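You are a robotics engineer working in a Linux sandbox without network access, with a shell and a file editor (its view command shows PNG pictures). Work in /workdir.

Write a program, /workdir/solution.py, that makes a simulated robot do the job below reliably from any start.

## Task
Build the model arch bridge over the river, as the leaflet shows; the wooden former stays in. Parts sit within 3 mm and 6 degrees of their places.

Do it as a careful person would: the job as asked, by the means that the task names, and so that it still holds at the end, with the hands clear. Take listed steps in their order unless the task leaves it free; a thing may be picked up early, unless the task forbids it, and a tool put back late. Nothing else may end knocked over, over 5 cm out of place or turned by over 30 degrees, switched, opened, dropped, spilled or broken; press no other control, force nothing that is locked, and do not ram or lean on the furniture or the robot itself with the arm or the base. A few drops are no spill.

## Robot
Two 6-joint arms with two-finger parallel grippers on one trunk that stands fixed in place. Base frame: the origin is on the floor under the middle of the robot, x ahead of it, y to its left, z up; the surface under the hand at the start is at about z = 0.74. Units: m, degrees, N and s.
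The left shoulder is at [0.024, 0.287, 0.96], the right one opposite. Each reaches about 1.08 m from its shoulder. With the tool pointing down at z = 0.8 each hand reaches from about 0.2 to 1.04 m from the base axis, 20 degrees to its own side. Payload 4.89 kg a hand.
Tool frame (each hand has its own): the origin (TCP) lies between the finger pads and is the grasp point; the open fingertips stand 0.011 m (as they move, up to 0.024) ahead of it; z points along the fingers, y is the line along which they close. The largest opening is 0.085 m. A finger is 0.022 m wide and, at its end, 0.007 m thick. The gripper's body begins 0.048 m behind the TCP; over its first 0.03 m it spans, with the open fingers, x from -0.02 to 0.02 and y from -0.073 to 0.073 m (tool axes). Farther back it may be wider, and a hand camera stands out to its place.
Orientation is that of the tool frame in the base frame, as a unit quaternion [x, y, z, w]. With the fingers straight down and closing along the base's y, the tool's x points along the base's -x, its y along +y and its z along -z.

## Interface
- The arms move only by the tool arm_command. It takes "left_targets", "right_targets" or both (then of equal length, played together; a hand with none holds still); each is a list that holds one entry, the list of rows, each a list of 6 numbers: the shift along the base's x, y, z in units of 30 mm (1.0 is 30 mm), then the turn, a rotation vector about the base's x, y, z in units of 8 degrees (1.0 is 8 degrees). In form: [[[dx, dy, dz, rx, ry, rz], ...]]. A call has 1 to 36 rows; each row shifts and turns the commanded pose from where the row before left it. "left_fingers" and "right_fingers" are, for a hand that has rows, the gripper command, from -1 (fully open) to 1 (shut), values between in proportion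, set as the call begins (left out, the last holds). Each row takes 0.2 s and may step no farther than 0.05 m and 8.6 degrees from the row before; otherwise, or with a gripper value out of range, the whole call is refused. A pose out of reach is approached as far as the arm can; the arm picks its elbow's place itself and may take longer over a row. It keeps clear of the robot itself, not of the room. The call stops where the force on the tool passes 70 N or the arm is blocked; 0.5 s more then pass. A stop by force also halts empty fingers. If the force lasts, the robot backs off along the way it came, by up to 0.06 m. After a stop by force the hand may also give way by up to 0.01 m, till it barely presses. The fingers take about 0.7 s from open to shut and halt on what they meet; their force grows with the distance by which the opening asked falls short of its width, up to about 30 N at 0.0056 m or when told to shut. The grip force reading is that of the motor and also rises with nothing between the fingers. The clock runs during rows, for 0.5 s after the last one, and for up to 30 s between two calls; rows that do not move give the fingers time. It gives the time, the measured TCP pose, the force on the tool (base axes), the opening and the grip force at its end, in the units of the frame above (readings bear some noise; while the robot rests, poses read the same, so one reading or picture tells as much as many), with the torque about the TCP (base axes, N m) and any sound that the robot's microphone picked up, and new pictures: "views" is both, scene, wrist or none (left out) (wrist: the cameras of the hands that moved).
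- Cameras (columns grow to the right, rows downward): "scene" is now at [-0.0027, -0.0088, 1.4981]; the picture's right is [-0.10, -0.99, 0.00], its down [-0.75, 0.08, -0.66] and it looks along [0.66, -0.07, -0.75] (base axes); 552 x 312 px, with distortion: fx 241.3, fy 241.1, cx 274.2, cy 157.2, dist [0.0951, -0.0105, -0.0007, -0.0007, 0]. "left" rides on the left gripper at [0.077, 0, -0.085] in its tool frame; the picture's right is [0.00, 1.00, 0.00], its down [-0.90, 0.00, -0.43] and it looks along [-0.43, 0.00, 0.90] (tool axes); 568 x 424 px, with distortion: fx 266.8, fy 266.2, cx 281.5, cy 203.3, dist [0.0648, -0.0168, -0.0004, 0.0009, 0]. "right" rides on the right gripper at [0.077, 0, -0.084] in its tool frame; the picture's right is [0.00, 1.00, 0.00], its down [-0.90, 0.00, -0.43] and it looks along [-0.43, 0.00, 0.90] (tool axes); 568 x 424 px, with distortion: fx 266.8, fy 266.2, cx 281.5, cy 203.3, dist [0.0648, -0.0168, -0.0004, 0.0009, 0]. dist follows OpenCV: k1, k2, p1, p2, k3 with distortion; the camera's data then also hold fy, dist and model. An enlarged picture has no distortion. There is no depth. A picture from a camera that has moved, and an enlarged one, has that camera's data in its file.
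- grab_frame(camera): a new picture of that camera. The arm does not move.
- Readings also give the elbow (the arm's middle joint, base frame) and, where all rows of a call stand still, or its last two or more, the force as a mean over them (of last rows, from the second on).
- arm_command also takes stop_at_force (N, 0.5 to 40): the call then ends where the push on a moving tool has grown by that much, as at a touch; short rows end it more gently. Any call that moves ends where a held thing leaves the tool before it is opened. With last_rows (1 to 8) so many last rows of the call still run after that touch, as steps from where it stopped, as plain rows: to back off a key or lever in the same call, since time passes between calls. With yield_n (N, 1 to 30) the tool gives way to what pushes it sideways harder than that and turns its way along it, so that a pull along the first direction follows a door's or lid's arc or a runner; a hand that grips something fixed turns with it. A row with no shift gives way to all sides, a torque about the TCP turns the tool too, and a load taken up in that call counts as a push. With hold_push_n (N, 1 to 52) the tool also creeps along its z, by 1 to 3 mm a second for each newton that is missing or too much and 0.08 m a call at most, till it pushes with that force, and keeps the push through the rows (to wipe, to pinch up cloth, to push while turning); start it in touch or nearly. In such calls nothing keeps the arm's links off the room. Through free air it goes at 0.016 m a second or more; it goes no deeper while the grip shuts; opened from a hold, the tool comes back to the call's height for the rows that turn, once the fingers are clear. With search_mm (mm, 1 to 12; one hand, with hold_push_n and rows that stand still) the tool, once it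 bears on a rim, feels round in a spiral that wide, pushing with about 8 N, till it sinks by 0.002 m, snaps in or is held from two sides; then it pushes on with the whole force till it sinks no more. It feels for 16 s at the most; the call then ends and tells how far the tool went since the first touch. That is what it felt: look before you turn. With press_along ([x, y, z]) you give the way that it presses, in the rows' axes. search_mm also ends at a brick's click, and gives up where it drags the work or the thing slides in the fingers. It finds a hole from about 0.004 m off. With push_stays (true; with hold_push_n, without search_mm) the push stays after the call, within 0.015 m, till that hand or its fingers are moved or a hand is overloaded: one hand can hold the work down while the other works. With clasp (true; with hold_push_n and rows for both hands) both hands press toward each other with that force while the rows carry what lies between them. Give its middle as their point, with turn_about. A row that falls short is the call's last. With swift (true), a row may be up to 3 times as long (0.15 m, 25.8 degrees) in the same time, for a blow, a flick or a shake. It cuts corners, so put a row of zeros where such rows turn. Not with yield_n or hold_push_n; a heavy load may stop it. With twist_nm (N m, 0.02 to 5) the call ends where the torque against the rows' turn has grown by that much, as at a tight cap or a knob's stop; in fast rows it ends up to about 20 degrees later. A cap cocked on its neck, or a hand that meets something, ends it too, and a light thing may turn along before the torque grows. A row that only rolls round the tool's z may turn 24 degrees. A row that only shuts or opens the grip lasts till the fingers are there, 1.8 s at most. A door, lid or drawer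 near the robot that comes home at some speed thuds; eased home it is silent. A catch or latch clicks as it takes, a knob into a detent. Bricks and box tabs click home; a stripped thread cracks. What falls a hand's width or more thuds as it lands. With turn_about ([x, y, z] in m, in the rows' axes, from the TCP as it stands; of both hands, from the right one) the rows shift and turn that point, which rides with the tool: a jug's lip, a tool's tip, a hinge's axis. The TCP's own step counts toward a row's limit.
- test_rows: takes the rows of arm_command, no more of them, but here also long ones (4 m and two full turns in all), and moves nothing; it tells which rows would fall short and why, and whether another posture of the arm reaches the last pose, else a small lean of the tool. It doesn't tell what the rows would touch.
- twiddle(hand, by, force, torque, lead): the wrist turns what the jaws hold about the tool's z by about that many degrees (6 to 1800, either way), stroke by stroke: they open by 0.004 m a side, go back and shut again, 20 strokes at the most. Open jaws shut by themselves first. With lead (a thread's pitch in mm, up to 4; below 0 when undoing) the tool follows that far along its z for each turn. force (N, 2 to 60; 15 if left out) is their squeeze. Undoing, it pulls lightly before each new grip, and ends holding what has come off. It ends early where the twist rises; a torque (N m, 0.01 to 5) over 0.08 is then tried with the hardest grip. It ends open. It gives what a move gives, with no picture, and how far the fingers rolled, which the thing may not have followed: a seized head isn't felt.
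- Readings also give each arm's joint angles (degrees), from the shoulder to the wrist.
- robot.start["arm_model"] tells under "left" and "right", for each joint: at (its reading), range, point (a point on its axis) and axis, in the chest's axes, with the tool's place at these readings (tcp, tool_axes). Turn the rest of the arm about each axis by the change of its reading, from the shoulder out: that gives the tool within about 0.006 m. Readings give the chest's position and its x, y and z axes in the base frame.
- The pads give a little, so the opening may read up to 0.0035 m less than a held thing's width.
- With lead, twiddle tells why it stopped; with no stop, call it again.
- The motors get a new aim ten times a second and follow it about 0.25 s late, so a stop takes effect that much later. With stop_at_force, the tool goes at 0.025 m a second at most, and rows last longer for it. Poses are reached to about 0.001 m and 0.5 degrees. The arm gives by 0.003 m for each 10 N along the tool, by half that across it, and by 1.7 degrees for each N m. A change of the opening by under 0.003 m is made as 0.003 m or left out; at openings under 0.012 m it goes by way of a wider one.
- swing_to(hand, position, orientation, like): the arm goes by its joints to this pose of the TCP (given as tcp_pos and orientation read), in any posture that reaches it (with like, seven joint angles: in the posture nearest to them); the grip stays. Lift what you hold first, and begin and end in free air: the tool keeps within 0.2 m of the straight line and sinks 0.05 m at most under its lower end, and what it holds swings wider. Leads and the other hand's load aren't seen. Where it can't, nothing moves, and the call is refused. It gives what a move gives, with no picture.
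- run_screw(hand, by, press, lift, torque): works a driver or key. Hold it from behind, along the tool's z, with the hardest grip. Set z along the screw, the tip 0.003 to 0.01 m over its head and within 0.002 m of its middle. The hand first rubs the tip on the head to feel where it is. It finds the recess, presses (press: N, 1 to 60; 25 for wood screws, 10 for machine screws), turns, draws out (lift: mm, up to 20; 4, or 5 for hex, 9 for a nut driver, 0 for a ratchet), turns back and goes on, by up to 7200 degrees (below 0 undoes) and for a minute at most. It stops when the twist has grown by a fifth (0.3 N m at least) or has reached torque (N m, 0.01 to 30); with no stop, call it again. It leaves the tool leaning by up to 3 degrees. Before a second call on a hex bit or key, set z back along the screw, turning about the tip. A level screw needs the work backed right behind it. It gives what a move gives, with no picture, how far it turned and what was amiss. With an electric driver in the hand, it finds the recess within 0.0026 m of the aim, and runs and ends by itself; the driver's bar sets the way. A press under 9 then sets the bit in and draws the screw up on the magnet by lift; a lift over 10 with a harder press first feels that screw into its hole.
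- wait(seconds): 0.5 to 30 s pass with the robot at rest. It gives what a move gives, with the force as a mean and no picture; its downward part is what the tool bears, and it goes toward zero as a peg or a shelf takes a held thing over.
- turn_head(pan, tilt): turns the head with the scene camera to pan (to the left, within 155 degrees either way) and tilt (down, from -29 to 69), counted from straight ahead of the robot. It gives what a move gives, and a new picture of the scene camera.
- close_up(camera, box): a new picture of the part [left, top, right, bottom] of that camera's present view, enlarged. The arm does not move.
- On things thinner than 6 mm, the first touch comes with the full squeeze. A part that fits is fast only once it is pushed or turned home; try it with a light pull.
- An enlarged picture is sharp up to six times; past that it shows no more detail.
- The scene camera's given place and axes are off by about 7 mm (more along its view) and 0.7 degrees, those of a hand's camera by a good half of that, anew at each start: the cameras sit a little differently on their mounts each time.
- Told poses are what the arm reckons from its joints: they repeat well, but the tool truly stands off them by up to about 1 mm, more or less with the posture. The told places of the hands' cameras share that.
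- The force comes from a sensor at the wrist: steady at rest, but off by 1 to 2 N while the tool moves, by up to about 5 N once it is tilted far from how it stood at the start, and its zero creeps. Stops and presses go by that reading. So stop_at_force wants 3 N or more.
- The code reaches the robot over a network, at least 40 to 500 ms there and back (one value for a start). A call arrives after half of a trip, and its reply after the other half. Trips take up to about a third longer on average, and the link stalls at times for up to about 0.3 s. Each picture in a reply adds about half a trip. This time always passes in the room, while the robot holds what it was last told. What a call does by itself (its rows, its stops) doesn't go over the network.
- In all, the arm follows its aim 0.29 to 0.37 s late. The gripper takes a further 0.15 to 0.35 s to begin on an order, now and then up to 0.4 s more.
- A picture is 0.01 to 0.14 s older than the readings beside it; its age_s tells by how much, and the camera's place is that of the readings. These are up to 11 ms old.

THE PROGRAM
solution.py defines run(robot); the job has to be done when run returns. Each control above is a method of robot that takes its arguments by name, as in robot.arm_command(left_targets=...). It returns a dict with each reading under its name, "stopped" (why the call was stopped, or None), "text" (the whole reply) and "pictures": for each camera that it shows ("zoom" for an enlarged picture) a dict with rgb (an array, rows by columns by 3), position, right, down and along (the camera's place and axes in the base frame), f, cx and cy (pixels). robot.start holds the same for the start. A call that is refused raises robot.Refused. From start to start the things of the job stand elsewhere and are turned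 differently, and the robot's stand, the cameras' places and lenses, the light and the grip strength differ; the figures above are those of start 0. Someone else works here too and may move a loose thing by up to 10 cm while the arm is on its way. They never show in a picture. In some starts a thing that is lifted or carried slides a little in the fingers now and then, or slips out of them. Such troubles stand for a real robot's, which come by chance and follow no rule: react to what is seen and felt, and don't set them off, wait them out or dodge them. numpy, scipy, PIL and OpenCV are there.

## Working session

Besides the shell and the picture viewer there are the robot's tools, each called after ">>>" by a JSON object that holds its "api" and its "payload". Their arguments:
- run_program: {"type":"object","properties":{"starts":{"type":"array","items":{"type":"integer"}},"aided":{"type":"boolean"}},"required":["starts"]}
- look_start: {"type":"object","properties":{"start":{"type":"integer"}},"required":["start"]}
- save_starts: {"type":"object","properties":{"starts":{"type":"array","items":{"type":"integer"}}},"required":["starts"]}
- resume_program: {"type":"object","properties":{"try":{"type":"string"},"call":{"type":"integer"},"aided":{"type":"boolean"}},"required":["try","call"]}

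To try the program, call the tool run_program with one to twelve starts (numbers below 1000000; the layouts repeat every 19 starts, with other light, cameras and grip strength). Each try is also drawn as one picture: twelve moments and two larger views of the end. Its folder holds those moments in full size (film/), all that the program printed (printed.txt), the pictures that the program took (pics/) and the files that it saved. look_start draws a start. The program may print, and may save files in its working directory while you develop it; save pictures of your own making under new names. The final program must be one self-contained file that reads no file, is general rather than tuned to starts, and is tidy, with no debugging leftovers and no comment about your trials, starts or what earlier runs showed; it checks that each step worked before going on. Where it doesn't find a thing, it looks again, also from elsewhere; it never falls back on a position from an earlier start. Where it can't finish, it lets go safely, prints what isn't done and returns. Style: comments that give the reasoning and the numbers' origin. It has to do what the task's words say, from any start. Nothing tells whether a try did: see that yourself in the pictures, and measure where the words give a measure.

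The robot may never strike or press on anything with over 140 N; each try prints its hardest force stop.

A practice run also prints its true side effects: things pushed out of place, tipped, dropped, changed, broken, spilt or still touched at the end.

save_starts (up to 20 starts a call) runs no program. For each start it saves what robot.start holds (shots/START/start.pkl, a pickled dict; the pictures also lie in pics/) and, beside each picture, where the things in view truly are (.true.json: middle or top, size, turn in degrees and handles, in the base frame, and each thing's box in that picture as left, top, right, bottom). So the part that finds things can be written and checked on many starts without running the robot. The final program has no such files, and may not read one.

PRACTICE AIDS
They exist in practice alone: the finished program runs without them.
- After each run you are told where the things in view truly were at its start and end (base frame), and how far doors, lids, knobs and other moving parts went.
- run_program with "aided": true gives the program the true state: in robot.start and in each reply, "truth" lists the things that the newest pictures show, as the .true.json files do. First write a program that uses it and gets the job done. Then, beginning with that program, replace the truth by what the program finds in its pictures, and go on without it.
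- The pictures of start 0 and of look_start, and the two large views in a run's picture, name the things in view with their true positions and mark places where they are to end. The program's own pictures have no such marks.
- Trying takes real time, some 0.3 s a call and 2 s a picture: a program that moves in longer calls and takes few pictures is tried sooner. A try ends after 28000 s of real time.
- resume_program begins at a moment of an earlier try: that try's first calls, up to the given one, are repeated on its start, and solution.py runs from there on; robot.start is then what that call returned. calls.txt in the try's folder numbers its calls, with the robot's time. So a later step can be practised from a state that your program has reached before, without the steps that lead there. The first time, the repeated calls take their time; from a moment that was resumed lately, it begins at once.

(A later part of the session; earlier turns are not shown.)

```bash
cd /workdir && ls && wc -l src/* && cat build.sh && cat lg.sh && cat ed.py
```

```text
__pycache__
body.py
build.sh
cal0.pkl
cams.pkl
data.py
devlib.py
dv.py
ed.py
exp1.py
kin.py
leaf.pkl
lg.sh
m1.py
m2.py
meas.py
mont.py
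mount0.pkl
o1.txt
o2.txt
ov.py
pics
runs
shots
solution.py
src
start0
t1.py
t10.py
t11.py
t12.py
t13.py
t14.py
t15.py
t16.py
t17.py
t18.py
t19.py
t2.py
t20.py
t21.py
t22.py
t23.py
t24.py
t25.py
t26.py
t27.py
t28.py
t29.py
t3.py
t30.py
t31.py
t4.py
t5.py
t6.py
t7.py
t8.py
t9.py
tr.py
tt.py
v
vw.py
   394 src/p1_shapes.py
   191 src/p2_vision.py
   326 src/p3_search.py
   437 src/p4_plan.py
   179 src/p5_robot.py
   647 src/p6_job.py
    48 src/z_dev.py
  2222 total
#!/bin/bash
# build.sh [final | 'dict(all=.3,...)' fault injection]
cd /workdir
if [ "$1" = final ]; then cat src/p*.py | grep -v '#dev$' > solution.py; else cat src/p*.py src/z_dev.py | sed "s/INJECT_CONFIG/${1:-dict()}/" > solution.py; fi
python3 -m py_compile solution.py && wc -l solution.py && python3 -m pyflakes solution.py 2>/dev/null | head
#!/bin/bash
# lg.sh run : the noteworthy lines of each start's log
for d in /workdir/runs/$1*; do echo "== $(basename $d)"; python3 - $d <<'Q'
import sys,re
L=open(sys.argv[1]+'/log.txt').read().split('\n')
num=lambda s:[float(x) for x in re.findall(r'-?\d+\.?\d*',s)]
crash=False
for i,l in enumerate(L):
    w=l.split('] ',1)[-1];t=w.split(' ')[0];show=t in('TROUBLE','CRASH','missing','handover','drag','press','dragged','taking','end','INJECT','askew') or (l and not l.startswith('[') and i>len(L)-9)
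    if t=='mounts': show=num(w)[19]<.9
    if t=='over':
        n=num(w);show=max(abs(n[1]),abs(n[2]))>2.5 or abs(n[3])>8 or max(map(abs,n[4:7]))>3 or n[7]<.78
    if t=='confirm': n=num(w);show=n[1]<.5 or n[2]<.65
    if t=='placed': n=num(w);show=n[1]<.75 or n[2]>2.4
    if t=='seat': n=num(w);show=abs(n[2])>1.6 or n[8]<1.5
    if t=='recheck': n=num(w);show=(n[0]<.5 or n[3]>3.4) and n[1]>.5
    if t=='move':
        n=num(w);show=n[3]>0 or n[4]>16 or n[7]<742
    if show:
        l=re.sub(r'^\[(\d+) \d+s (\d+)r\]',r'\1/\2',l);l=re.sub(r'(\d{2,})\.\d*',r'\1',l)
        print(re.sub(r' +',' ',l).replace('[ ','[')[:int(__import__('os').environ.get('W',130))])
Q
done
def sub(f,a,b,n=1):
    f='/workdir/src/'+[x for x in __import__('os').listdir('/workdir/src') if x.startswith(f)][0]
    s=open(f).read();assert s.count(a)==n,(f,a,s.count(a))
    open(f,'w').write(s.replace(a,b))
def cut(f,a,b,new):
    "replace from the start of a up to the start of b"
    f='/workdir/src/'+[x for x in __import__('os').listdir('/workdir/src') if x.startswith(f)][0]
    s=open(f).read();assert s.count(a)==1,(a,s.count(a));i=s.index(a);j=s.index(b,i+1) if b else len(s)
    open(f,'w').write(s[:i]+new+s[j:])
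```

```bash
cd /workdir && cat src/p6_job.py | sed -n 1,420p
```

```text
# ------------------------------------------------------------ the workplace

def in_seat(seen, due, slack=0.0):
    """Whether a part lies in its seat, with a margin to the task's 3 mm and 6 degrees.

    A part on a pocket's rim, or a tree that leans in its hole, has a corner over
    4.5 mm off. The wedges have no pockets and can be off by any amount.
    """
    return (apart(seen, due) < 3.2 + slack and seen.pose[2, 2] > 0
            and (seen.shape not in WEDGES or norm(seen.middle - due.middle) < 2.4))


def box_round(things, margin):
    corners = np.vstack([thing.corners for thing in things])
    return (corners[:, None] + margin * np.vstack([np.eye(3), -np.eye(3)])).reshape(-1, 3)


class Workplace:
    """What stands where, and how the robot gets about and finds that out."""

    def __init__(self, robot):
        self.head = Head(robot, "scene")
        self.hands = {1: Hand(robot, "left", 1), -1: Hand(robot, "right", -1)}
        self.base = None
        self.fixtures, self.loose, self.built = [], [], []
        self.setbacks = 0  # troubles since the last part was seated

    @property
    def table(self):
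        return self.base.pose[2, 3] if self.base else TABLE

    def things(self, but=None):
        return [thing for thing in self.fixtures + self.loose + self.built if thing is not but]

    def missing(self):
        counts = {shape: number - sum(thing.shape is shape for thing in self.loose + self.built)
                  for shape, number in KIT.items()}
        return {shape: number for shape, number in counts.items() if number > 0}

    def travel(self, hand, target, opening=None, rise=(0, 0)):
        """Take a hand to a pose. The other one is parked first, unless it holds something."""
        other, things = self.hands[-hand.side], self.things()
        if other.held:
            things += [other.load, Thing(gripper(other.opening).shape, other.tool)]
        elif target is not hand.home:
            self.park(other)
        widest = max(hand.opening, opening or 0)
        # An empty hand keeps over the trees, in case one stands elsewhere by now.
        way = way_between(hand.side, hand.aim, target, widest, things, self.table,
                          hand.held, rise, floor=0 if hand.held else self.table + 145)
        came_from, hand.came_from = hand.came_from, None
        if way is None and (hand.held or came_from is None):
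            raise Trouble(f"no free way for the {hand.name} hand")
        if way is None:  # from a tight spot, it goes back the way it came
            hand.move(came_from, tolerance=8)
            return self.travel(hand, target, opening, rise)
        if widest > hand.opening + 5 and room_at(hand.side, hand.aim, widest, cloud_of(things)) < 8:
            hand.move(way[0], tolerance=8)  # clear of things before the fingers spread
        hand.move(*way, tolerance=8, **({} if opening is None else hand.fingers(opening)))
        hand.came_from = way[-2]

    def park(self, *hands):
        for hand in hands or self.hands.values():
            if not hand.parked:
                self.travel(hand, hand.home)

    def view_from(self, hand, target, distance, heading, leans, aside=0.0):
        """Bring a hand's camera over a target, at the first lean that the arm can reach."""
        outward, points = unit((target - (60, 420 * hand.side, 0)) * (1, 1, 0)), cloud_of(self.things())
        for lean, swing in itertools.product(leans, (0, 20, -20, 40, -40)):
            sight = unit(outward * np.tan(np.radians(lean)) + Y * aside - Z)
            tool = hand.viewpoint(target, distance, sight, heading + swing)
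            if (room_at(hand.side, tool, 85, points) > 25 and gripper(85).lowest(tool) > self.table + 125
                    and Posture(hand.side, tool).stretch < STRETCH - 8):
                self.travel(hand, tool, 85)
                return True
        return False

    def find_base(self):
        self.park()
        for pan, tilt in ((0, 46), (25, 46), (-25, 46), (0, 60)):
            self.head.face(pan, tilt)
            frame = turn(Z * pan) @ shift(z=TABLE)
            places = grid(frame, (450, 1000), (-350, 350))
            view = self.head.look(places, 0.45)
            self.head.grey = grey_in(view, grid(frame, (600, 900), (-250, 250)))
            found = search([Finder(view, self.head.grey, places.mean(0))], {BASE: 1}, places, [])
            note("base", view, found)  #dev
            if found:
                self.base, = self.fixtures = found
                return
        raise Trouble("the base is nowhere in view")

    def calibrate(self):
        """Find each hand camera's mount and the base's pose from views all round the base."""
        # Until the leaflet has been found, the hands assume that it stands right behind the mat.
        self.fixtures = [self.base, Thing(LEAFLET, self.base.pose @ shift(y=-170))]
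        places, shots = grid(self.base.pose, (-40, 40), (-40, 40)), []
        for hand in self.hands.values():
            for heading, distance, leans in ((-90, 250, (0, 15, 30)), (0, 270, (45, 35)), (90, 250, (0, 15, 30)),
                                             (180, 270, (0, 15, 30)), (0, 420, (10, 20, 30))):
                if self.view_from(hand, self.base.middle, distance, heading * hand.side, leans):
                    view = hand.look(box_round([self.base], 35))
                    hand.grey = grey_in(view, grid(self.base.pose, (-170, 170), (-120, 100)))
                    guesses = Finder(view, hand.grey, self.base.middle).candidates(BASE, np.eye(4), places, 3)
                    seen = max((fitted([view], guess, [], (6, 6, 6, 1, 1, 3), reaches=(8, 5, 3, 2, 1))
                                for guess in guesses), key=lambda thing: thing.score)
                    note("calibrate", view, [seen], seen.score)  #dev
                    if seen.score > 0.6:
                        shots.append((hand, view, view.camera, seen.middle))
            if sum(shot[0] is hand for shot in shots) < 3:
                raise Trouble(f"the {hand.name} hand doesn't see the base from enough sides")
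        start = shift(*(np.mean([shot[3] for shot in shots], axis=0) - self.base.middle) * (1, 1, 0)) @ self.base.pose

        def arrange(values):
            base = Thing(BASE, start @ shift(*values[12:15]) @ turn(Z * values[15]))
            mounts = {1: nudge(values[:6]), -1: nudge(values[6:12])}
            return [(view, shift(*hand.side * values[16:]) @ told @ mounts[hand.side], base)
                    for hand, view, told, _ in shots]

        # Two mounts, the base, and half of what the arms differ by. The spreads
        # of mounts and arms are the robot's own figures.
        values, support = fit(arrange, [3, 3, 5, 0.5, 0.5, 0.5] * 2 + [5, 5, 1, 1] + [0.5] * 3,
                              reaches=(8, 6, 4, 2.5, 1.5, 1, 0.7))
        note("mounts", values, support, arrange(values)[0][2].middle, difference(np.eye(4), arrange(values)[0][2].pose)[5])  #dev
        if support < 0.6:
            raise Trouble("the hands' views of the base don't agree")
        for hand, mount in ((self.hands[1], values[:6]), (self.hands[-1], values[6:12])):
            hand.mount, hand.offset = nudge(mount), hand.side * values[16:]
            hand.aim = shift(*hand.offset) @ hand.aim
        seen, self.base.pose = self.base.pose, arrange(values)[0][2].pose
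        self.head.mount = inv(self.head.told()) @ self.base.pose @ inv(seen) @ self.head.told()

    def align(self, view, spread):
        """Correct a view's camera on the base. Returns the change."""
        camera = view.camera
        return nudge(fit(lambda values: [(view, camera @ nudge(values), self.base)], spread, self.built)[0])

    def hand_finder(self, side, about, heading=0, aside=0.0, size=250):
        """A list with a finder for a hand's picture of the table round a point, empty if out of reach."""
        hand, about = self.hands[side], np.r_[about[:2], self.table]
        if not self.view_from(hand, about, 180 + size, heading, (0, 10, 20, 30, 40), aside):
            return []
        view = hand.look(grid(pose(about), (-size, size), (-size, size), size), 280 / size)
        self.align(view, [0.7] * 3 + [0.1] * 3)
        return [Finder(view, hand.grey, about)]

    def head_finder(self, points, detail):
        """A list with a finder for the head's picture of the points."""
        self.park()
        view = self.head.look(np.vstack([points, box_round([self.base], 20)]), detail)
        self.head.mount = self.head.mount @ self.align(view, [4, 4, 6, 0.4, 0.4, 0.4])
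        return [Finder(view, self.head.grey, self.base.middle)]

    def whole_finder(self):
        return self.head_finder(apply(self.base.pose, block((-520, 380), (-270, 340), (0, 110))), 0.8)

    def survey(self):
        """Find the fixtures and the parts, which all stand upright at first."""
        frame = self.base.pose
        finders = [finder for side in (-1, 1) for finder in self.hand_finder(side, apply(frame, (170 * side, 20, 0)))]
        finders += self.whole_finder()
        self.fixtures = [self.base]
        self.fixtures += search(finders[-1:], {LEAFLET: 1}, grid(frame, (-200, 200), (-280, -120)), self.fixtures)
        self.fixtures += search(finders[-1:], {RACK: 1, STAND: 1}, grid(frame, (-520, 380), (-150, 150)), self.fixtures)
        self.loose = search(finders, KIT, grid(frame, *WORKPLACE), self.fixtures)
        for finder in finders:  #dev
            note("survey", finder.view, self.things())  #dev
        self.search_all_over()

    def find_missing(self, finders, places):
        """Look for missing parts, which may lie in any way. After setbacks a weaker likeness will do."""
        if self.missing() and finders:
            least = CONVINCING if self.setbacks < 4 else LIKELY
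            found = search(finders, self.missing(), places, self.things(), least, fallen=True)
            note("missing", finders[0].view, found, [rest_of(thing) for thing in found])  #dev
            self.loose += found

    def search_all_over(self):
        """Look for missing parts with the head, then with the hands: behind, beside and before the base."""
        if not self.missing():
            return
        frame = self.base.pose
        whole = self.whole_finder()
        self.find_missing(whole, grid(frame, *WORKPLACE))
        for (x, y, heading), side in itertools.product(((100, -120, -90), (260, 0, 90), (130, 220, 0)), (1, -1)):
            if self.missing():
                about = apply(frame, (x * side, y, 0))
                self.find_missing(self.hand_finder(side, about, heading * side) + whole,
                                  grid(pose(about), (-220, 220), (-220, 220)))

    def on_model(self, thing):
        footprint = apply(inv(self.base.pose), thing.cloud) * (1, 1, 0) + 6 * Z
        return (outside(BASE.solids, footprint) < -3).any()

    def recheck(self, finders, thing):
        """Forget a part that the pictures don't show; a built one that has left its seat is loose again."""
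        others, views, built = self.things(thing), [finder.view for finder in finders], thing in self.built
        covered = any(overlap(Thing(thing.shape, shift(z=height) @ thing.pose), other)
                      for other in others for height in (10, 20))
        if not built:
            seen = thing if covered else nearby(views, thing, others)
        elif not covered:
            seen = refound(views, thing, others)
        elif thing.shape in WEDGES:
            seen = slid_out(finders, thing, others)
        else:
            return  # it is caught between a pocket or peg and what lies on it
        (score, shown), unmoved = (verdict(finders, refitted(finders, each, others), others) for each in (seen, thing))
        if unmoved[0] > score + 0.1:  # the edges alone have led the fit astray
            seen, (score, shown) = thing, unmoved
        note("recheck", thing.shape.name, built, score, shown, seen.score, apart(seen, thing), norm(seen.middle - thing.middle), covered)  #dev
        # Where little of a part shows, it scores down to 0.4 and can't be measured.
        gone = shown > (0.15 if built else 0.7) and score < (0.3 if covered or shown < 1.5 else LIKELY)
        # The parts under a built one add up to 1 mm to its offset.
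        moved = score > CONVINCING and (covered or shown > 0.7) and not (built and in_seat(seen, thing, slack=1))
        if gone or moved:
            (self.built if built else self.loose).remove(thing)
        if moved:
            self.loose.append(seen)

    def take_stock(self, site):
        """Check the parts round a place where something may have moved, and look for missing ones."""
        site = np.r_[site[:2], self.table]
        side, square = 1 if site[1] > 0 else -1, grid(pose(site), (-200, 200), (-200, 200))
        # Two views from either side see past the bridge and give depth.
        finders = self.hand_finder(side, site, 0, -0.35 * side, 200)
        finders += self.hand_finder(-side, site, 0, 0.35 * side, 200)
        finders += self.head_finder(np.vstack([square, square + 110 * Z]), 1.1)
        for finder in finders:  #dev
            note("stock", finder.view, self.things(), "grey", finder.grey, "site", site, len(self.fixtures), len(self.loose))  #dev
        for things in (self.loose, self.built):
            for thing in things[::-1]:
                self.recheck(finders, thing)
            self.find_missing(finders, square)
            self.search_all_over()
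            if self.missing() and self.setbacks < 3:
                return  # what hasn't turned up may lie on the model and hide the built parts


# ----------------------------------------------------------------- the job

class Builder(Workplace):
    def __init__(self, robot):
        super().__init__(robot)
        self.preparations = [self.find_base, self.calibrate, self.survey, self.lay_out]
        self.steps = []    # (shape, seats in the room)
        self.sites = []    # places that want a look, since something may have moved there
        self.random = np.random.default_rng(0)

    def lay_out(self):
        self.steps = [(shape, [self.base.pose @ seat for seat in seats]) for shape, seats in STEPS]

    def open_steps(self):
        """The steps that aren't done, each with its empty seats."""
        steps = [(shape, [seat for seat in seats if not any(thing.pose is seat for thing in self.built)])
                 for shape, seats in self.steps]
        return [step for step in steps if step[1]]

    # -- choosing a carry

    def options(self, thing):
        """A thing's grasps and the hands for it. After setbacks, chance brings other choices up."""
        found, scatter = grasps(thing, self.table), 3 * np.clip(self.setbacks - 1, 0, 4)
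        for grasp in found:
            grasp.cost += self.random.uniform(0, scatter)
        return found, [(1.5 * hand.parked + self.random.uniform(0, scatter), side)
                       for side, hand in self.hands.items()]

    def first(self, offers, others, accept=lambda move: True):
        """The first of the offered moves that has a free way. Of much the same moves only one is tried."""
        tried = set()
        for move in itertools.islice(offers, 1000):
            kind = move.thing, move.side, id(move.goal), *move.put[:2, 0].round()
            if len(tried) > 10:
                break
            if kind in tried:
                continue
            tried.add(kind)
            start = self.hands[move.side].aim if move.grasp.tool is None else move.grasp.tool
            if way_between(move.side, start, shift(z=HOVER) @ move.put, move.grasp.width,
                           [thing for thing in others if thing is not move.thing], self.table,
                           Thing(move.thing.shape, move.grasp.grip), (25, 3)) and accept(move):
                return move
        return None

    def to_seat(self, things, seats, others, options=None):
        goals, offers = [(0, seat) for seat in seats], []
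        for thing in things:
            found, sides = options or self.options(thing)
            offers.append(moves(thing, found, goals, [other for other in others if other is not thing], self.table, sides))
        return self.first(heapq.merge(*offers), others)

    def free_spots(self, thing, others):
        """(cost, point) for the roomiest spots on the table before the base."""
        places = grid(self.base.pose, (-260, 260), (40, 280), 20)
        places = places[(places[:, 0] > 430) & (norm((places - thing.middle)[:, :2], axis=1) > 40)]
        room = KDTree(cloud_of(others)[:, :2]).query(places[:, :2])[0]
        costs = (thing.shape.radius + 90 - room).clip(0) / 6 + norm(places - thing.middle, axis=1) / 100
        spots = []
        for k in np.argsort(costs):
            if len(spots) < 5 and all(norm(places[k] - spot) > 70 for _, spot in spots):
                spots.append((costs[k], places[k]))
        return spots

    def to_table(self, thing, most_turns, others, options=None, accept=lambda move: True):
        """A carry to a free spot that leaves the thing as near to upright as can be."""
        shape, near = thing.shape, KDTree(cloud_of(others)[:, :2])
        found, sides = options or self.options(thing)
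        for turns in sorted(set(turns_needed(shape))):
            if turns > most_turns:
                break
            goals = []
            for rest in itertools.compress(rests(shape), np.equal(turns_needed(shape), turns)):
                yaws = range(0, 360, 30) if turns or shape.alike else [0]
                for (cost, spot), yaw in itertools.product(self.free_spots(thing, others), yaws):
                    goal = Thing(shape, pose(spot) @ turn(Z * yaw) @ landing(thing, rest))
                    if (near.query(goal.cloud[::10, :2])[0].min() > 20
                            and abs(apply(inv(self.base.pose), goal.corners)[:, 0]).max() < 300):
                        goals.append((cost, goal.pose))
            move = self.first(moves(thing, found, goals, others, self.table, sides), others, accept)
            if move:
                return move
        return None

    def onward(self, thing, seats, others):
        """An action that seats a thing or brings it nearer to upright, or None."""
        turns = turns_needed(thing.shape)[rest_of(thing)]
        move = self.to_seat([thing], seats, others)
        if np.isinf(turns) and not move:
            for _, spot in self.free_spots(thing, others):
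                for plan in handovers(thing, others, self.table, spot):
                    return functools.partial(self.hand_over, thing, *plan)
            return None
        move = move or self.to_table(thing, turns - 1, others)
        return move and functools.partial(self.carry, move)

    def aside(self, thing, accept=lambda move: True):
        """An action that takes a thing to a free spot, or None. Only off the model may it be tipped for that."""
        most_turns = np.inf if self.on_model(thing) else turns_needed(thing.shape)[rest_of(thing)]
        move = self.to_table(thing, most_turns, self.things(thing), accept=accept)
        return move and functools.partial(self.carry, move)

    def eases(self, relay, move, seats):
        """Whether setting a part down in between spares it an awkward carry to its seat."""
        better = self.to_seat([Thing(move.thing.shape, relay.goal)], seats, self.things(move.thing))
        return better and better.cost < move.cost - 10

    def choices(self, shape, seats):
        """What could be done next for a step, the best first; None for what turns out not to work."""
        parts = [thing for thing in self.loose if thing.shape is shape]
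        # Whatever lies on the model comes off first, the topmost before the rest.
        for thing in sorted(filter(self.on_model, self.loose), key=lambda thing: -thing.corners[:, 2].max()):
            if thing in parts and any(apart(thing, Thing(shape, seat)) < 15 for seat in seats):
                yield self.onward(thing, seats, self.things(thing))
            yield self.aside(thing)
        move = self.to_seat(parts, seats, self.things())
        if move and move.cost > 20:
            yield self.aside(move.thing, lambda relay: self.eases(relay, move, seats))
        yield move and functools.partial(self.carry, move)
        for thing in parts:
            yield self.onward(thing, seats, self.things(thing))
        for thing in parts:
            yield self.aside(thing, lambda move: self.onward(Thing(shape, move.goal), seats, self.things(thing)))
        for thing in parts:
            sites = np.array([thing.middle] + [seat[:3, 3] for seat in seats])
            distance = {other: KDTree(sites).query(other.cloud)[0].min() for other in self.loose if other is not thing}
            neighbours = [other for other in sorted(distance, key=distance.get) if distance[other] < 150]
            # The nearest neighbours are thought away one after the other, till that helps.
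            for count in range(1, min(len(neighbours), 5) + 1):
                rest = [other for other in self.things(thing) if other not in neighbours[:count]]
                if self.onward(thing, seats, rest) or self.to_table(thing, np.inf, rest):
                    yield self.aside(neighbours[count - 1])
                    break
        for thing in parts:
            best = min(drags(thing, self.things(thing), self.table), key=lambda way: way[0], default=None)
            yield best and functools.partial(self.drag, thing, *best[1:])

    # -- one carry

    def confirm(self, hand, thing):
        """Measure a loose thing with the hand's camera; it is forgotten if it isn't there."""
        view = hand.look(box_round([thing], 22))
        finder, others = Finder(view, hand.grey, thing.middle), self.things(thing)
        seen = nearby([view], thing, others)
        score = finder.judged(seen, others)[0]
        note("confirm", view, [seen], score, seen.score, difference(thing.pose, seen.pose)[[0, 1, 5]])  #dev
        # In the arm's shadow the colours fade, so a close fit of the edges may make up for them.
        if seen.score < max(0.6, 1.1 - score):
            self.loose.remove(thing)
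            raise Trouble(f"the {thing.shape.name} isn't where it was thought to be", thing.middle)
        upright_tree = not thing.shape.alike and not rest_of(thing)
        thing.pose = shift(*seen.middle - thing.middle) @ thing.pose if upright_tree else seen.pose

    def pick(self, hand, thing, grasp, opening):
        lift, before = lift_over(thing, grasp), Thing(thing.shape, thing.pose)
        self.travel(hand, raised(grasp.tool, lift), opening)
        self.confirm(hand, thing)
        if apart(before, thing) > 5:
            raise Trouble(f"the {thing.shape.name} lies a little elsewhere")
        tool = thing.pose @ inv(before.pose) @ grasp.tool
        hand.move(raised(tool, lift))
        if hand.feel(tool, 4, 12):
            hand.move(raised(tool, lift))
            raise Trouble(f"the fingers met something on the way down to the {thing.shape.name}", thing.middle)
        self.loose.remove(thing)
        if not hand.grip(thing.shape, grasp, tool):
            hand.open_to(opening)
            hand.move(raised(tool, lift))
            raise Trouble(f"the fingers didn't shut on the {thing.shape.name}'s width", thing.middle)

    def two_views(self, hand, shown, guides):
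        """Views of things by a hand and by the head, and how the guides lie off their places in them."""
        near = hand.look(box_round(shown, 30))
        far = self.head.look(box_round(shown, 45), screens=hand.screens)
        frame, far_camera = pose(shown[-1].middle), far.camera

        def offset(values):
```

```bash
cd /workdir && cat src/p6_job.py | sed -n 420,650p; cat src/z_dev.py
```

```text
        def offset(values):
            return frame @ shift(*values[:3]) @ turn(Z * values[3]) @ inv(frame)

        def arrange(values):
            cameras = (near, near.camera), (far, offset(values) @ far_camera @ shift(*values[4:]))
            return [(view, camera, Thing(thing.shape, offset(values) @ thing.pose))
                    for view, camera in cameras for thing in guides]

        rest = [thing for thing in self.things() if thing not in guides] + shown[:1]
        values, _ = fit(arrange, [1.2, 1.2, 0.6, 0.3, 1, 1, 1], rest, reaches=(3, 2, 1.5, 1, 0.7))
        note("guides", values, _)  #dev
        return [near, far], offset(values)

    def measure_grip(self, hand, goal, guides):
        """Measure how the held thing sits. Returns the goal, corrected on its guides in the same pictures."""
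        tool, load = hand.tool, hand.load
        views, offset = self.two_views(hand, [load, Thing(load.shape, goal)], guides)
        # The pads let a thing slide along them and turn about their axis, a round one about
        # any. Its weight does most of that, so the leaps spread downward.
        stiff = 0.4 if load.shape.alike else 1.5
        down = unit(-tool[2, :3] * (1, 0, 1))
        seen = load
        for far in (1, 2):
            leaps = [far * np.r_[sunk * down + across * np.cross(Y, down), turned * Y] for sunk, across, turned
                     in itertools.product((0, 5, 10), (0, -5, 5), (0, -5, 5, -10, 10))]
            if seen.score < 0.8:
                seen = max(seen, best_fit(views, load, self.things(), (2, 0.8, 2, stiff, 3, stiff), tool, leaps),
                           key=lambda thing: thing.score)
        if guides:  # over its seat, the head sees the side of a deck or a parapet well
            seen = right_way_up([Finder(views[1], self.head.grey, seen.middle)], seen, self.things())
        note("over", views[0], [seen] + [Thing(t.shape, offset @ t.pose) for t in guides], difference(hand.held.pose, inv(tool) @ seen.pose), seen.score)  #dev
        note("overhead", views[1], [seen] + [Thing(t.shape, offset @ t.pose) for t in guides])  #dev
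        hand.held = Thing(load.shape, inv(tool) @ seen.pose, seen.score)
        return offset @ goal

    def lower(self, hand, put, beyond):
        """Lower the held thing until it bears. Returns how far it stays above its place."""
        hand.move(shift(z=HOVER - 8) @ put, stop_at_force=12)
        free = hand.force  #dev
        hand.feel(shift(z=-beyond) @ put, 0.7, 10)
        note("seat", difference(put, hand.tool), hand.force - free)  #dev
        return hand.tool[2, 3] - put[2, 3]

    def let_go(self, hand, opening):
        hand.play([shift(z=1.0) @ hand.aim])  # takes most of the push off, so that nothing springs away
        hand.open_to(hand.width + 4)  # the pads still keep a tree from tipping while it settles
        hand.open_to(opening)
        hand.move(raised(hand.aim, HOVER + 25))

    def seat(self, hand, move):
        """Put the held part home in its seat, and check it there."""
        shape, place = hand.held.shape, move.put @ move.grasp.grip
        guides = [thing for thing in self.built if thing.shape is DECK] if shape is PARAPET else [self.base] + self.built
        points = cloud_of(self.things(), place[:3, 3])
        # The pockets take a part from 1.4 mm off; their rims stand 3.5 mm or more over the seats.
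        for trial in ((0, 0), (0, 0), (1.5, 0), (-1.5, 0), (0, 1.5), (0, -1.5)):
            put = shift(*trial) @ self.measure_grip(hand, place, guides) @ inv(hand.held.pose)
            room = min(room_at(hand.side, shift(z=height) @ put, move.release, points) for height in (0, HOVER))
            if hand.held.score < 0.72 or room < 0.5:  # a true fit scores over 0.8
                raise Trouble(f"the {shape.name} can't be seated as it sits in the fingers")
            if self.lower(hand, put, 2.5) < 2:
                break
            hand.move(shift(z=HOVER) @ put)
        else:
            raise Trouble(f"the {shape.name} doesn't go home", place[:3, 3])
        self.let_go(hand, move.release)
        thing = Thing(shape, move.goal)
        views, offset = self.two_views(hand, [thing], guides)
        due = Thing(shape, offset @ thing.pose)
        seen = refound(views, due, self.things())
        note("placed", views[0], [seen], seen.score, apart(seen, due), seen.middle - due.middle, difference(due.pose, seen.pose)[3:])  #dev
        note("placedhead", views[1], [seen])  #dev
        self.built.append(thing)
        if seen.score < 0.65 or not in_seat(seen, due):
            raise Trouble(f"the {shape.name} doesn't look right in its seat", thing.middle)
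        self.setbacks = 0

    def set_down(self, hand, move):
        """Put the held thing on the table, and check it there."""
        shape, place = hand.held.shape, move.put @ move.grasp.grip
        self.measure_grip(hand, place, [])
        self.lower(hand, place @ inv(hand.held.pose), 3)
        self.let_go(hand, move.release)
        thing = settled(Thing(shape, place), self.table)
        self.loose.append(thing)
        self.confirm(hand, thing)

    def carry(self, move):
        hand, seats = self.hands[move.side], [seat for _, seats in self.steps for seat in seats]
        note("move", move.thing.shape.name, hand.name, move.thing.middle, rest_of(move.thing), move.cost, "to", move.goal[:3, 3], move.grasp.tool is not None and move.grasp.tool[:3, 2], move.put[:3, 2], move.opening, move.release)  #dev
        if not hand.held:
            self.pick(hand, move.thing, move.grasp, move.opening)
            if self.on_model(move.thing):
                self.sites.append(self.base.middle)  # it may have hidden some damage
        self.travel(hand, shift(z=HOVER) @ move.put @ move.grasp.grip @ inv(hand.held.pose), rise=(25, 3))
        (self.seat if any(move.goal is seat for seat in seats) else self.set_down)(hand, move)

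    def unload(self, hand, seats=()):
        """Bring what a hand holds to one of the seats if it can be done, or else to the table."""
        options = [Grasp(None, hand.held.pose, hand.width)], [(0, hand.side)]
        move = (self.to_seat([hand.load], seats, self.things(), options)
                or self.to_table(hand.load, np.inf, self.things(), options))
        if not move:
            raise Trouble(f"no place to put the {hand.held.shape.name} down")
        self.carry(move)

    def hand_over(self, thing, side, give, opening, place, take):
        """Pass a thing from hand to hand, which turns it about an axis that no single grasp can."""
        giver, taker, shape = self.hands[side], self.hands[-side], thing.shape
        note("handover", shape.name, giver.name, thing.middle, place[:3, 3], give.grip[:3, 3], take.grip[:3, 3])  #dev
        self.pick(giver, thing, give, opening)
        self.travel(giver, place @ inv(giver.held.pose), rise=(25, 0))
        self.measure_grip(giver, place, [])
        self.travel(taker, giver.load.pose @ inv(take.grip) @ shift(z=-80), take.width + 20)
        taker.move(taker.aim @ shift(z=40))
        giver.play([giver.aim])
        view = taker.look(box_round([giver.load], 20))
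        view.screens += giver.screens
        seen = fitted([view], giver.load, [], (2, 2, 2, 2, 2, 2))
        note("taking", view, [seen], seen.score, difference(giver.load.pose, seen.pose))  #dev
        tool = seen.pose @ inv(take.grip)
        taker.move(tool @ shift(z=-40))
        if taker.feel(tool, 4, 10) or not taker.grip(shape, take, tool):
            taker.open_to(take.width + 20)
            taker.move(tool @ shift(z=-80))
            raise Trouble(f"the {taker.name} hand couldn't take the {shape.name} over")
        giver.open_to(give.width + 20)
        giver.move(giver.aim @ shift(z=-80))
        self.park(giver)
        needed, seats = self.open_steps()[0]
        self.unload(taker, seats if needed is shape else ())

    def drag(self, thing, side, tool, slide, place):
        """Slide a thing over the table with the rubber of the shut fingertips."""
        hand, before = self.hands[side], Thing(thing.shape, thing.pose)
        note("drag", thing.shape.name, hand.name, tool[:3, 3], tool[:3, 2], slide)  #dev
        self.travel(hand, shift(z=30) @ tool, 0)
        self.confirm(hand, thing)
        if apart(before, thing) > 5:
            raise Trouble(f"the {thing.shape.name} lies a little elsewhere")
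        hand.move(shift(z=8) @ tool)
        free = hand.force  #dev
        hand.feel(shift(z=-2) @ tool, 0.7, 8)
        note("press", hand.force - free, difference(tool, hand.tool))  #dev
        hand.feel(shift(*slide) @ hand.aim, 4, 20)
        note("dragged", hand.force - free, difference(tool, hand.tool))  #dev
        hand.move(shift(z=30) @ hand.aim)
        thing.pose = place
        self.confirm(hand, thing)

    # -- the whole

    def next_part(self):
        shape, seats = self.open_steps()[0]
        if not any(thing.shape is shape for thing in self.loose):
            self.search_all_over()
        if not any(thing.shape is shape for thing in self.loose):
            raise Trouble(f"no {shape.name} is to be seen", self.base.middle)
        for thing, seat in itertools.product(self.loose, seats):
            if thing.shape is shape and in_seat(thing, Thing(shape, seat)):  # it has fallen into place
                self.loose.remove(thing)
                self.built.append(Thing(shape, seat))
                return
        # If a part has been knocked out, those of the later steps come off again. The trees stand clear.
        number = next(k for k, (_, step) in enumerate(self.steps) if any(seat is seats[0] for seat in step))
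        later = [seat for _, step in self.steps[number + 1:-1] for seat in step]
        for thing in self.built[:]:
            if any(thing.pose is seat for seat in later):
                self.built.remove(thing)
                self.loose.append(Thing(thing.shape, thing.pose.copy()))
        action = next(filter(None, self.choices(shape, seats)), None)
        if not action:
            # They may have been seen wrongly, so they are looked for anew.
            self.loose = [thing for thing in self.loose if thing.shape is not shape]
            raise Trouble(f"no {shape.name} can be brought to its seat", self.base.middle)
        action()

    def advance(self):
        """Do the next thing that is due."""
        holders = [hand for hand in self.hands.values() if hand.held]
        if self.preparations:
            self.preparations[0]()
            del self.preparations[0]
        elif holders:
            self.unload(holders[0])
        elif self.sites:
            self.take_stock(self.sites[0])
            del self.sites[0]
        else:
            self.next_part()
            if not self.open_steps():
                self.sites.append(self.base.middle)

    def attempt(self, action, *arguments):
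        try:
            action(*arguments)
        except Trouble as trouble:
            print(f"Setback: {trouble}.")
            note("TROUBLE", trouble)  #dev
            self.setbacks += 1
            if trouble.site is not None and not self.preparations:
                self.sites.append(trouble.site)

    def put_down_here(self, hand):
        """The last resort: lower the held thing onto whatever is under it."""
        hand.feel(shift(z=self.table - 2 - hand.load.corners[:, 2].min()) @ hand.aim, 3, 5)
        self.let_go(hand, hand.width + 9)

    def build(self):
        # The 15 parts take about 20 rounds; the rest is for setbacks.
        for _ in range(100):
            if self.setbacks > 10 or not (self.preparations or self.sites or self.open_steps()):
                break
            self.attempt(self.advance)
        for hand in self.hands.values():
            for ending in (self.unload, self.put_down_here):
                if hand.held:
                    self.attempt(ending, hand)
            self.attempt(self.park, hand)
        if self.preparations:
            print("Not done: the whole bridge.")
        for shape, seats in self.open_steps():
            print(f"Not done: {len(seats)} x {shape.name}.")
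        note("end", len(self.built))  #dev


def run(robot):
    Builder(robot).build()


import time as _time, pickle as _pickle, os as _os
_N={'k':0,'t':_time.time(),'truth':{},'hit':{}}
np.set_printoptions(precision=2,suppress=True,linewidth=200)
INJECT=INJECT_CONFIG
_run=run
def run(robot):
    _N['robot']=robot;_N['rng']=np.random.default_rng(int(robot.start['pictures']['scene']['rgb'].sum())+INJECT.get('seed',0))
    class Spy:
        def __getattr__(s,n):
            a=getattr(robot,n)
            if not callable(a) or isinstance(a,type): return a
            def f(**k):
                r=a(**k);_N['calls']=_N.get('calls',0)+1;_N['clock']=r.get('clock',_N.get('clock'))
                if r.get('truth'): _N['truth']=r['truth'];_pickle.dump((_N['calls'],_N['k'],r['truth']),open('truth.pkl','ab'))
                return r
            return f
    try: _run(Spy())
    except Exception:
        import traceback;note('CRASH',traceback.format_exc());print('CRASH',traceback.format_exc()[-300:])
_travel=Workplace.travel
def _t(self,hand,target,opening=None,rise=(0,0)):
    if hand.held and rise==(25,3) and INJECT:
        n=hand.held.shape.name
        if not _N['hit'].get(n) and len(_N['hit'])<INJECT.get('most',99) and _N['rng'].random()<INJECT.get(n,INJECT.get('all',0)): _N['hit'][n]=1;_N['armed']=True
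    return _travel(self,hand,target,opening,rise)
Workplace.travel=_t
_play=Hand.play
def _p(self,poses,**o):
    if self.held and _N.get('armed') and len(poses)>8:
        _N['armed']=False;a,b=INJECT.get('at',(0,1));k=int(np.clip(_N['rng'].uniform(a,b)*len(poses),3,len(poses)-4))
        _play(self,poses[:k],**o);h,w=self.held,self.width;note('INJECT',h.shape.name,self.load.middle,k,len(poses));self.held=None
        _play(self,poses[k:k+3],**self.fingers(min(w+25,85)));self.held=h
        _play(self,[poses[k+2]]*4,**self.fingers(0))
    return _play(self,poses,**o)
Hand.play=_p
_print=print
def print(*a,**k):
    if k or not str(a[0]).startswith('Setback'): _print(*a,**k)
def note(tag,*a):
    out=[]
    if a and isinstance(a[0],View):
        v,things=a[:2];a=a[2:];_N['k']+=1;out.append(f"#{_N['k']}")
        _pickle.dump(dict(rgb=v.rgb.clip(0,255).astype(np.uint8),camera=v.camera,f=v.f,centre=v.centre,screens=v.screens,things=[(t.shape.name,t.pose) for t in things],extra=a),open(f"n{_N['k']:03d}_{tag}.pkl",'wb'))
        if tag in('base','missing','askew') or tag=='survey' and v.rgb.shape[1]>600: out+=[f'{t.shape.name[:9]} {t.score:.2f} {t.middle.round()};' for t in things]
    for x in a: out.append(f'{x:.2f}' if isinstance(x,(float,np.floating)) else str(x))
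    print(f"[{_N.get('calls',0)} {_N.get('clock') or 0:.0f}s {_time.time()-_N['t']:.0f}r]",tag,*out,flush=True,file=open('log.txt','a'))
```

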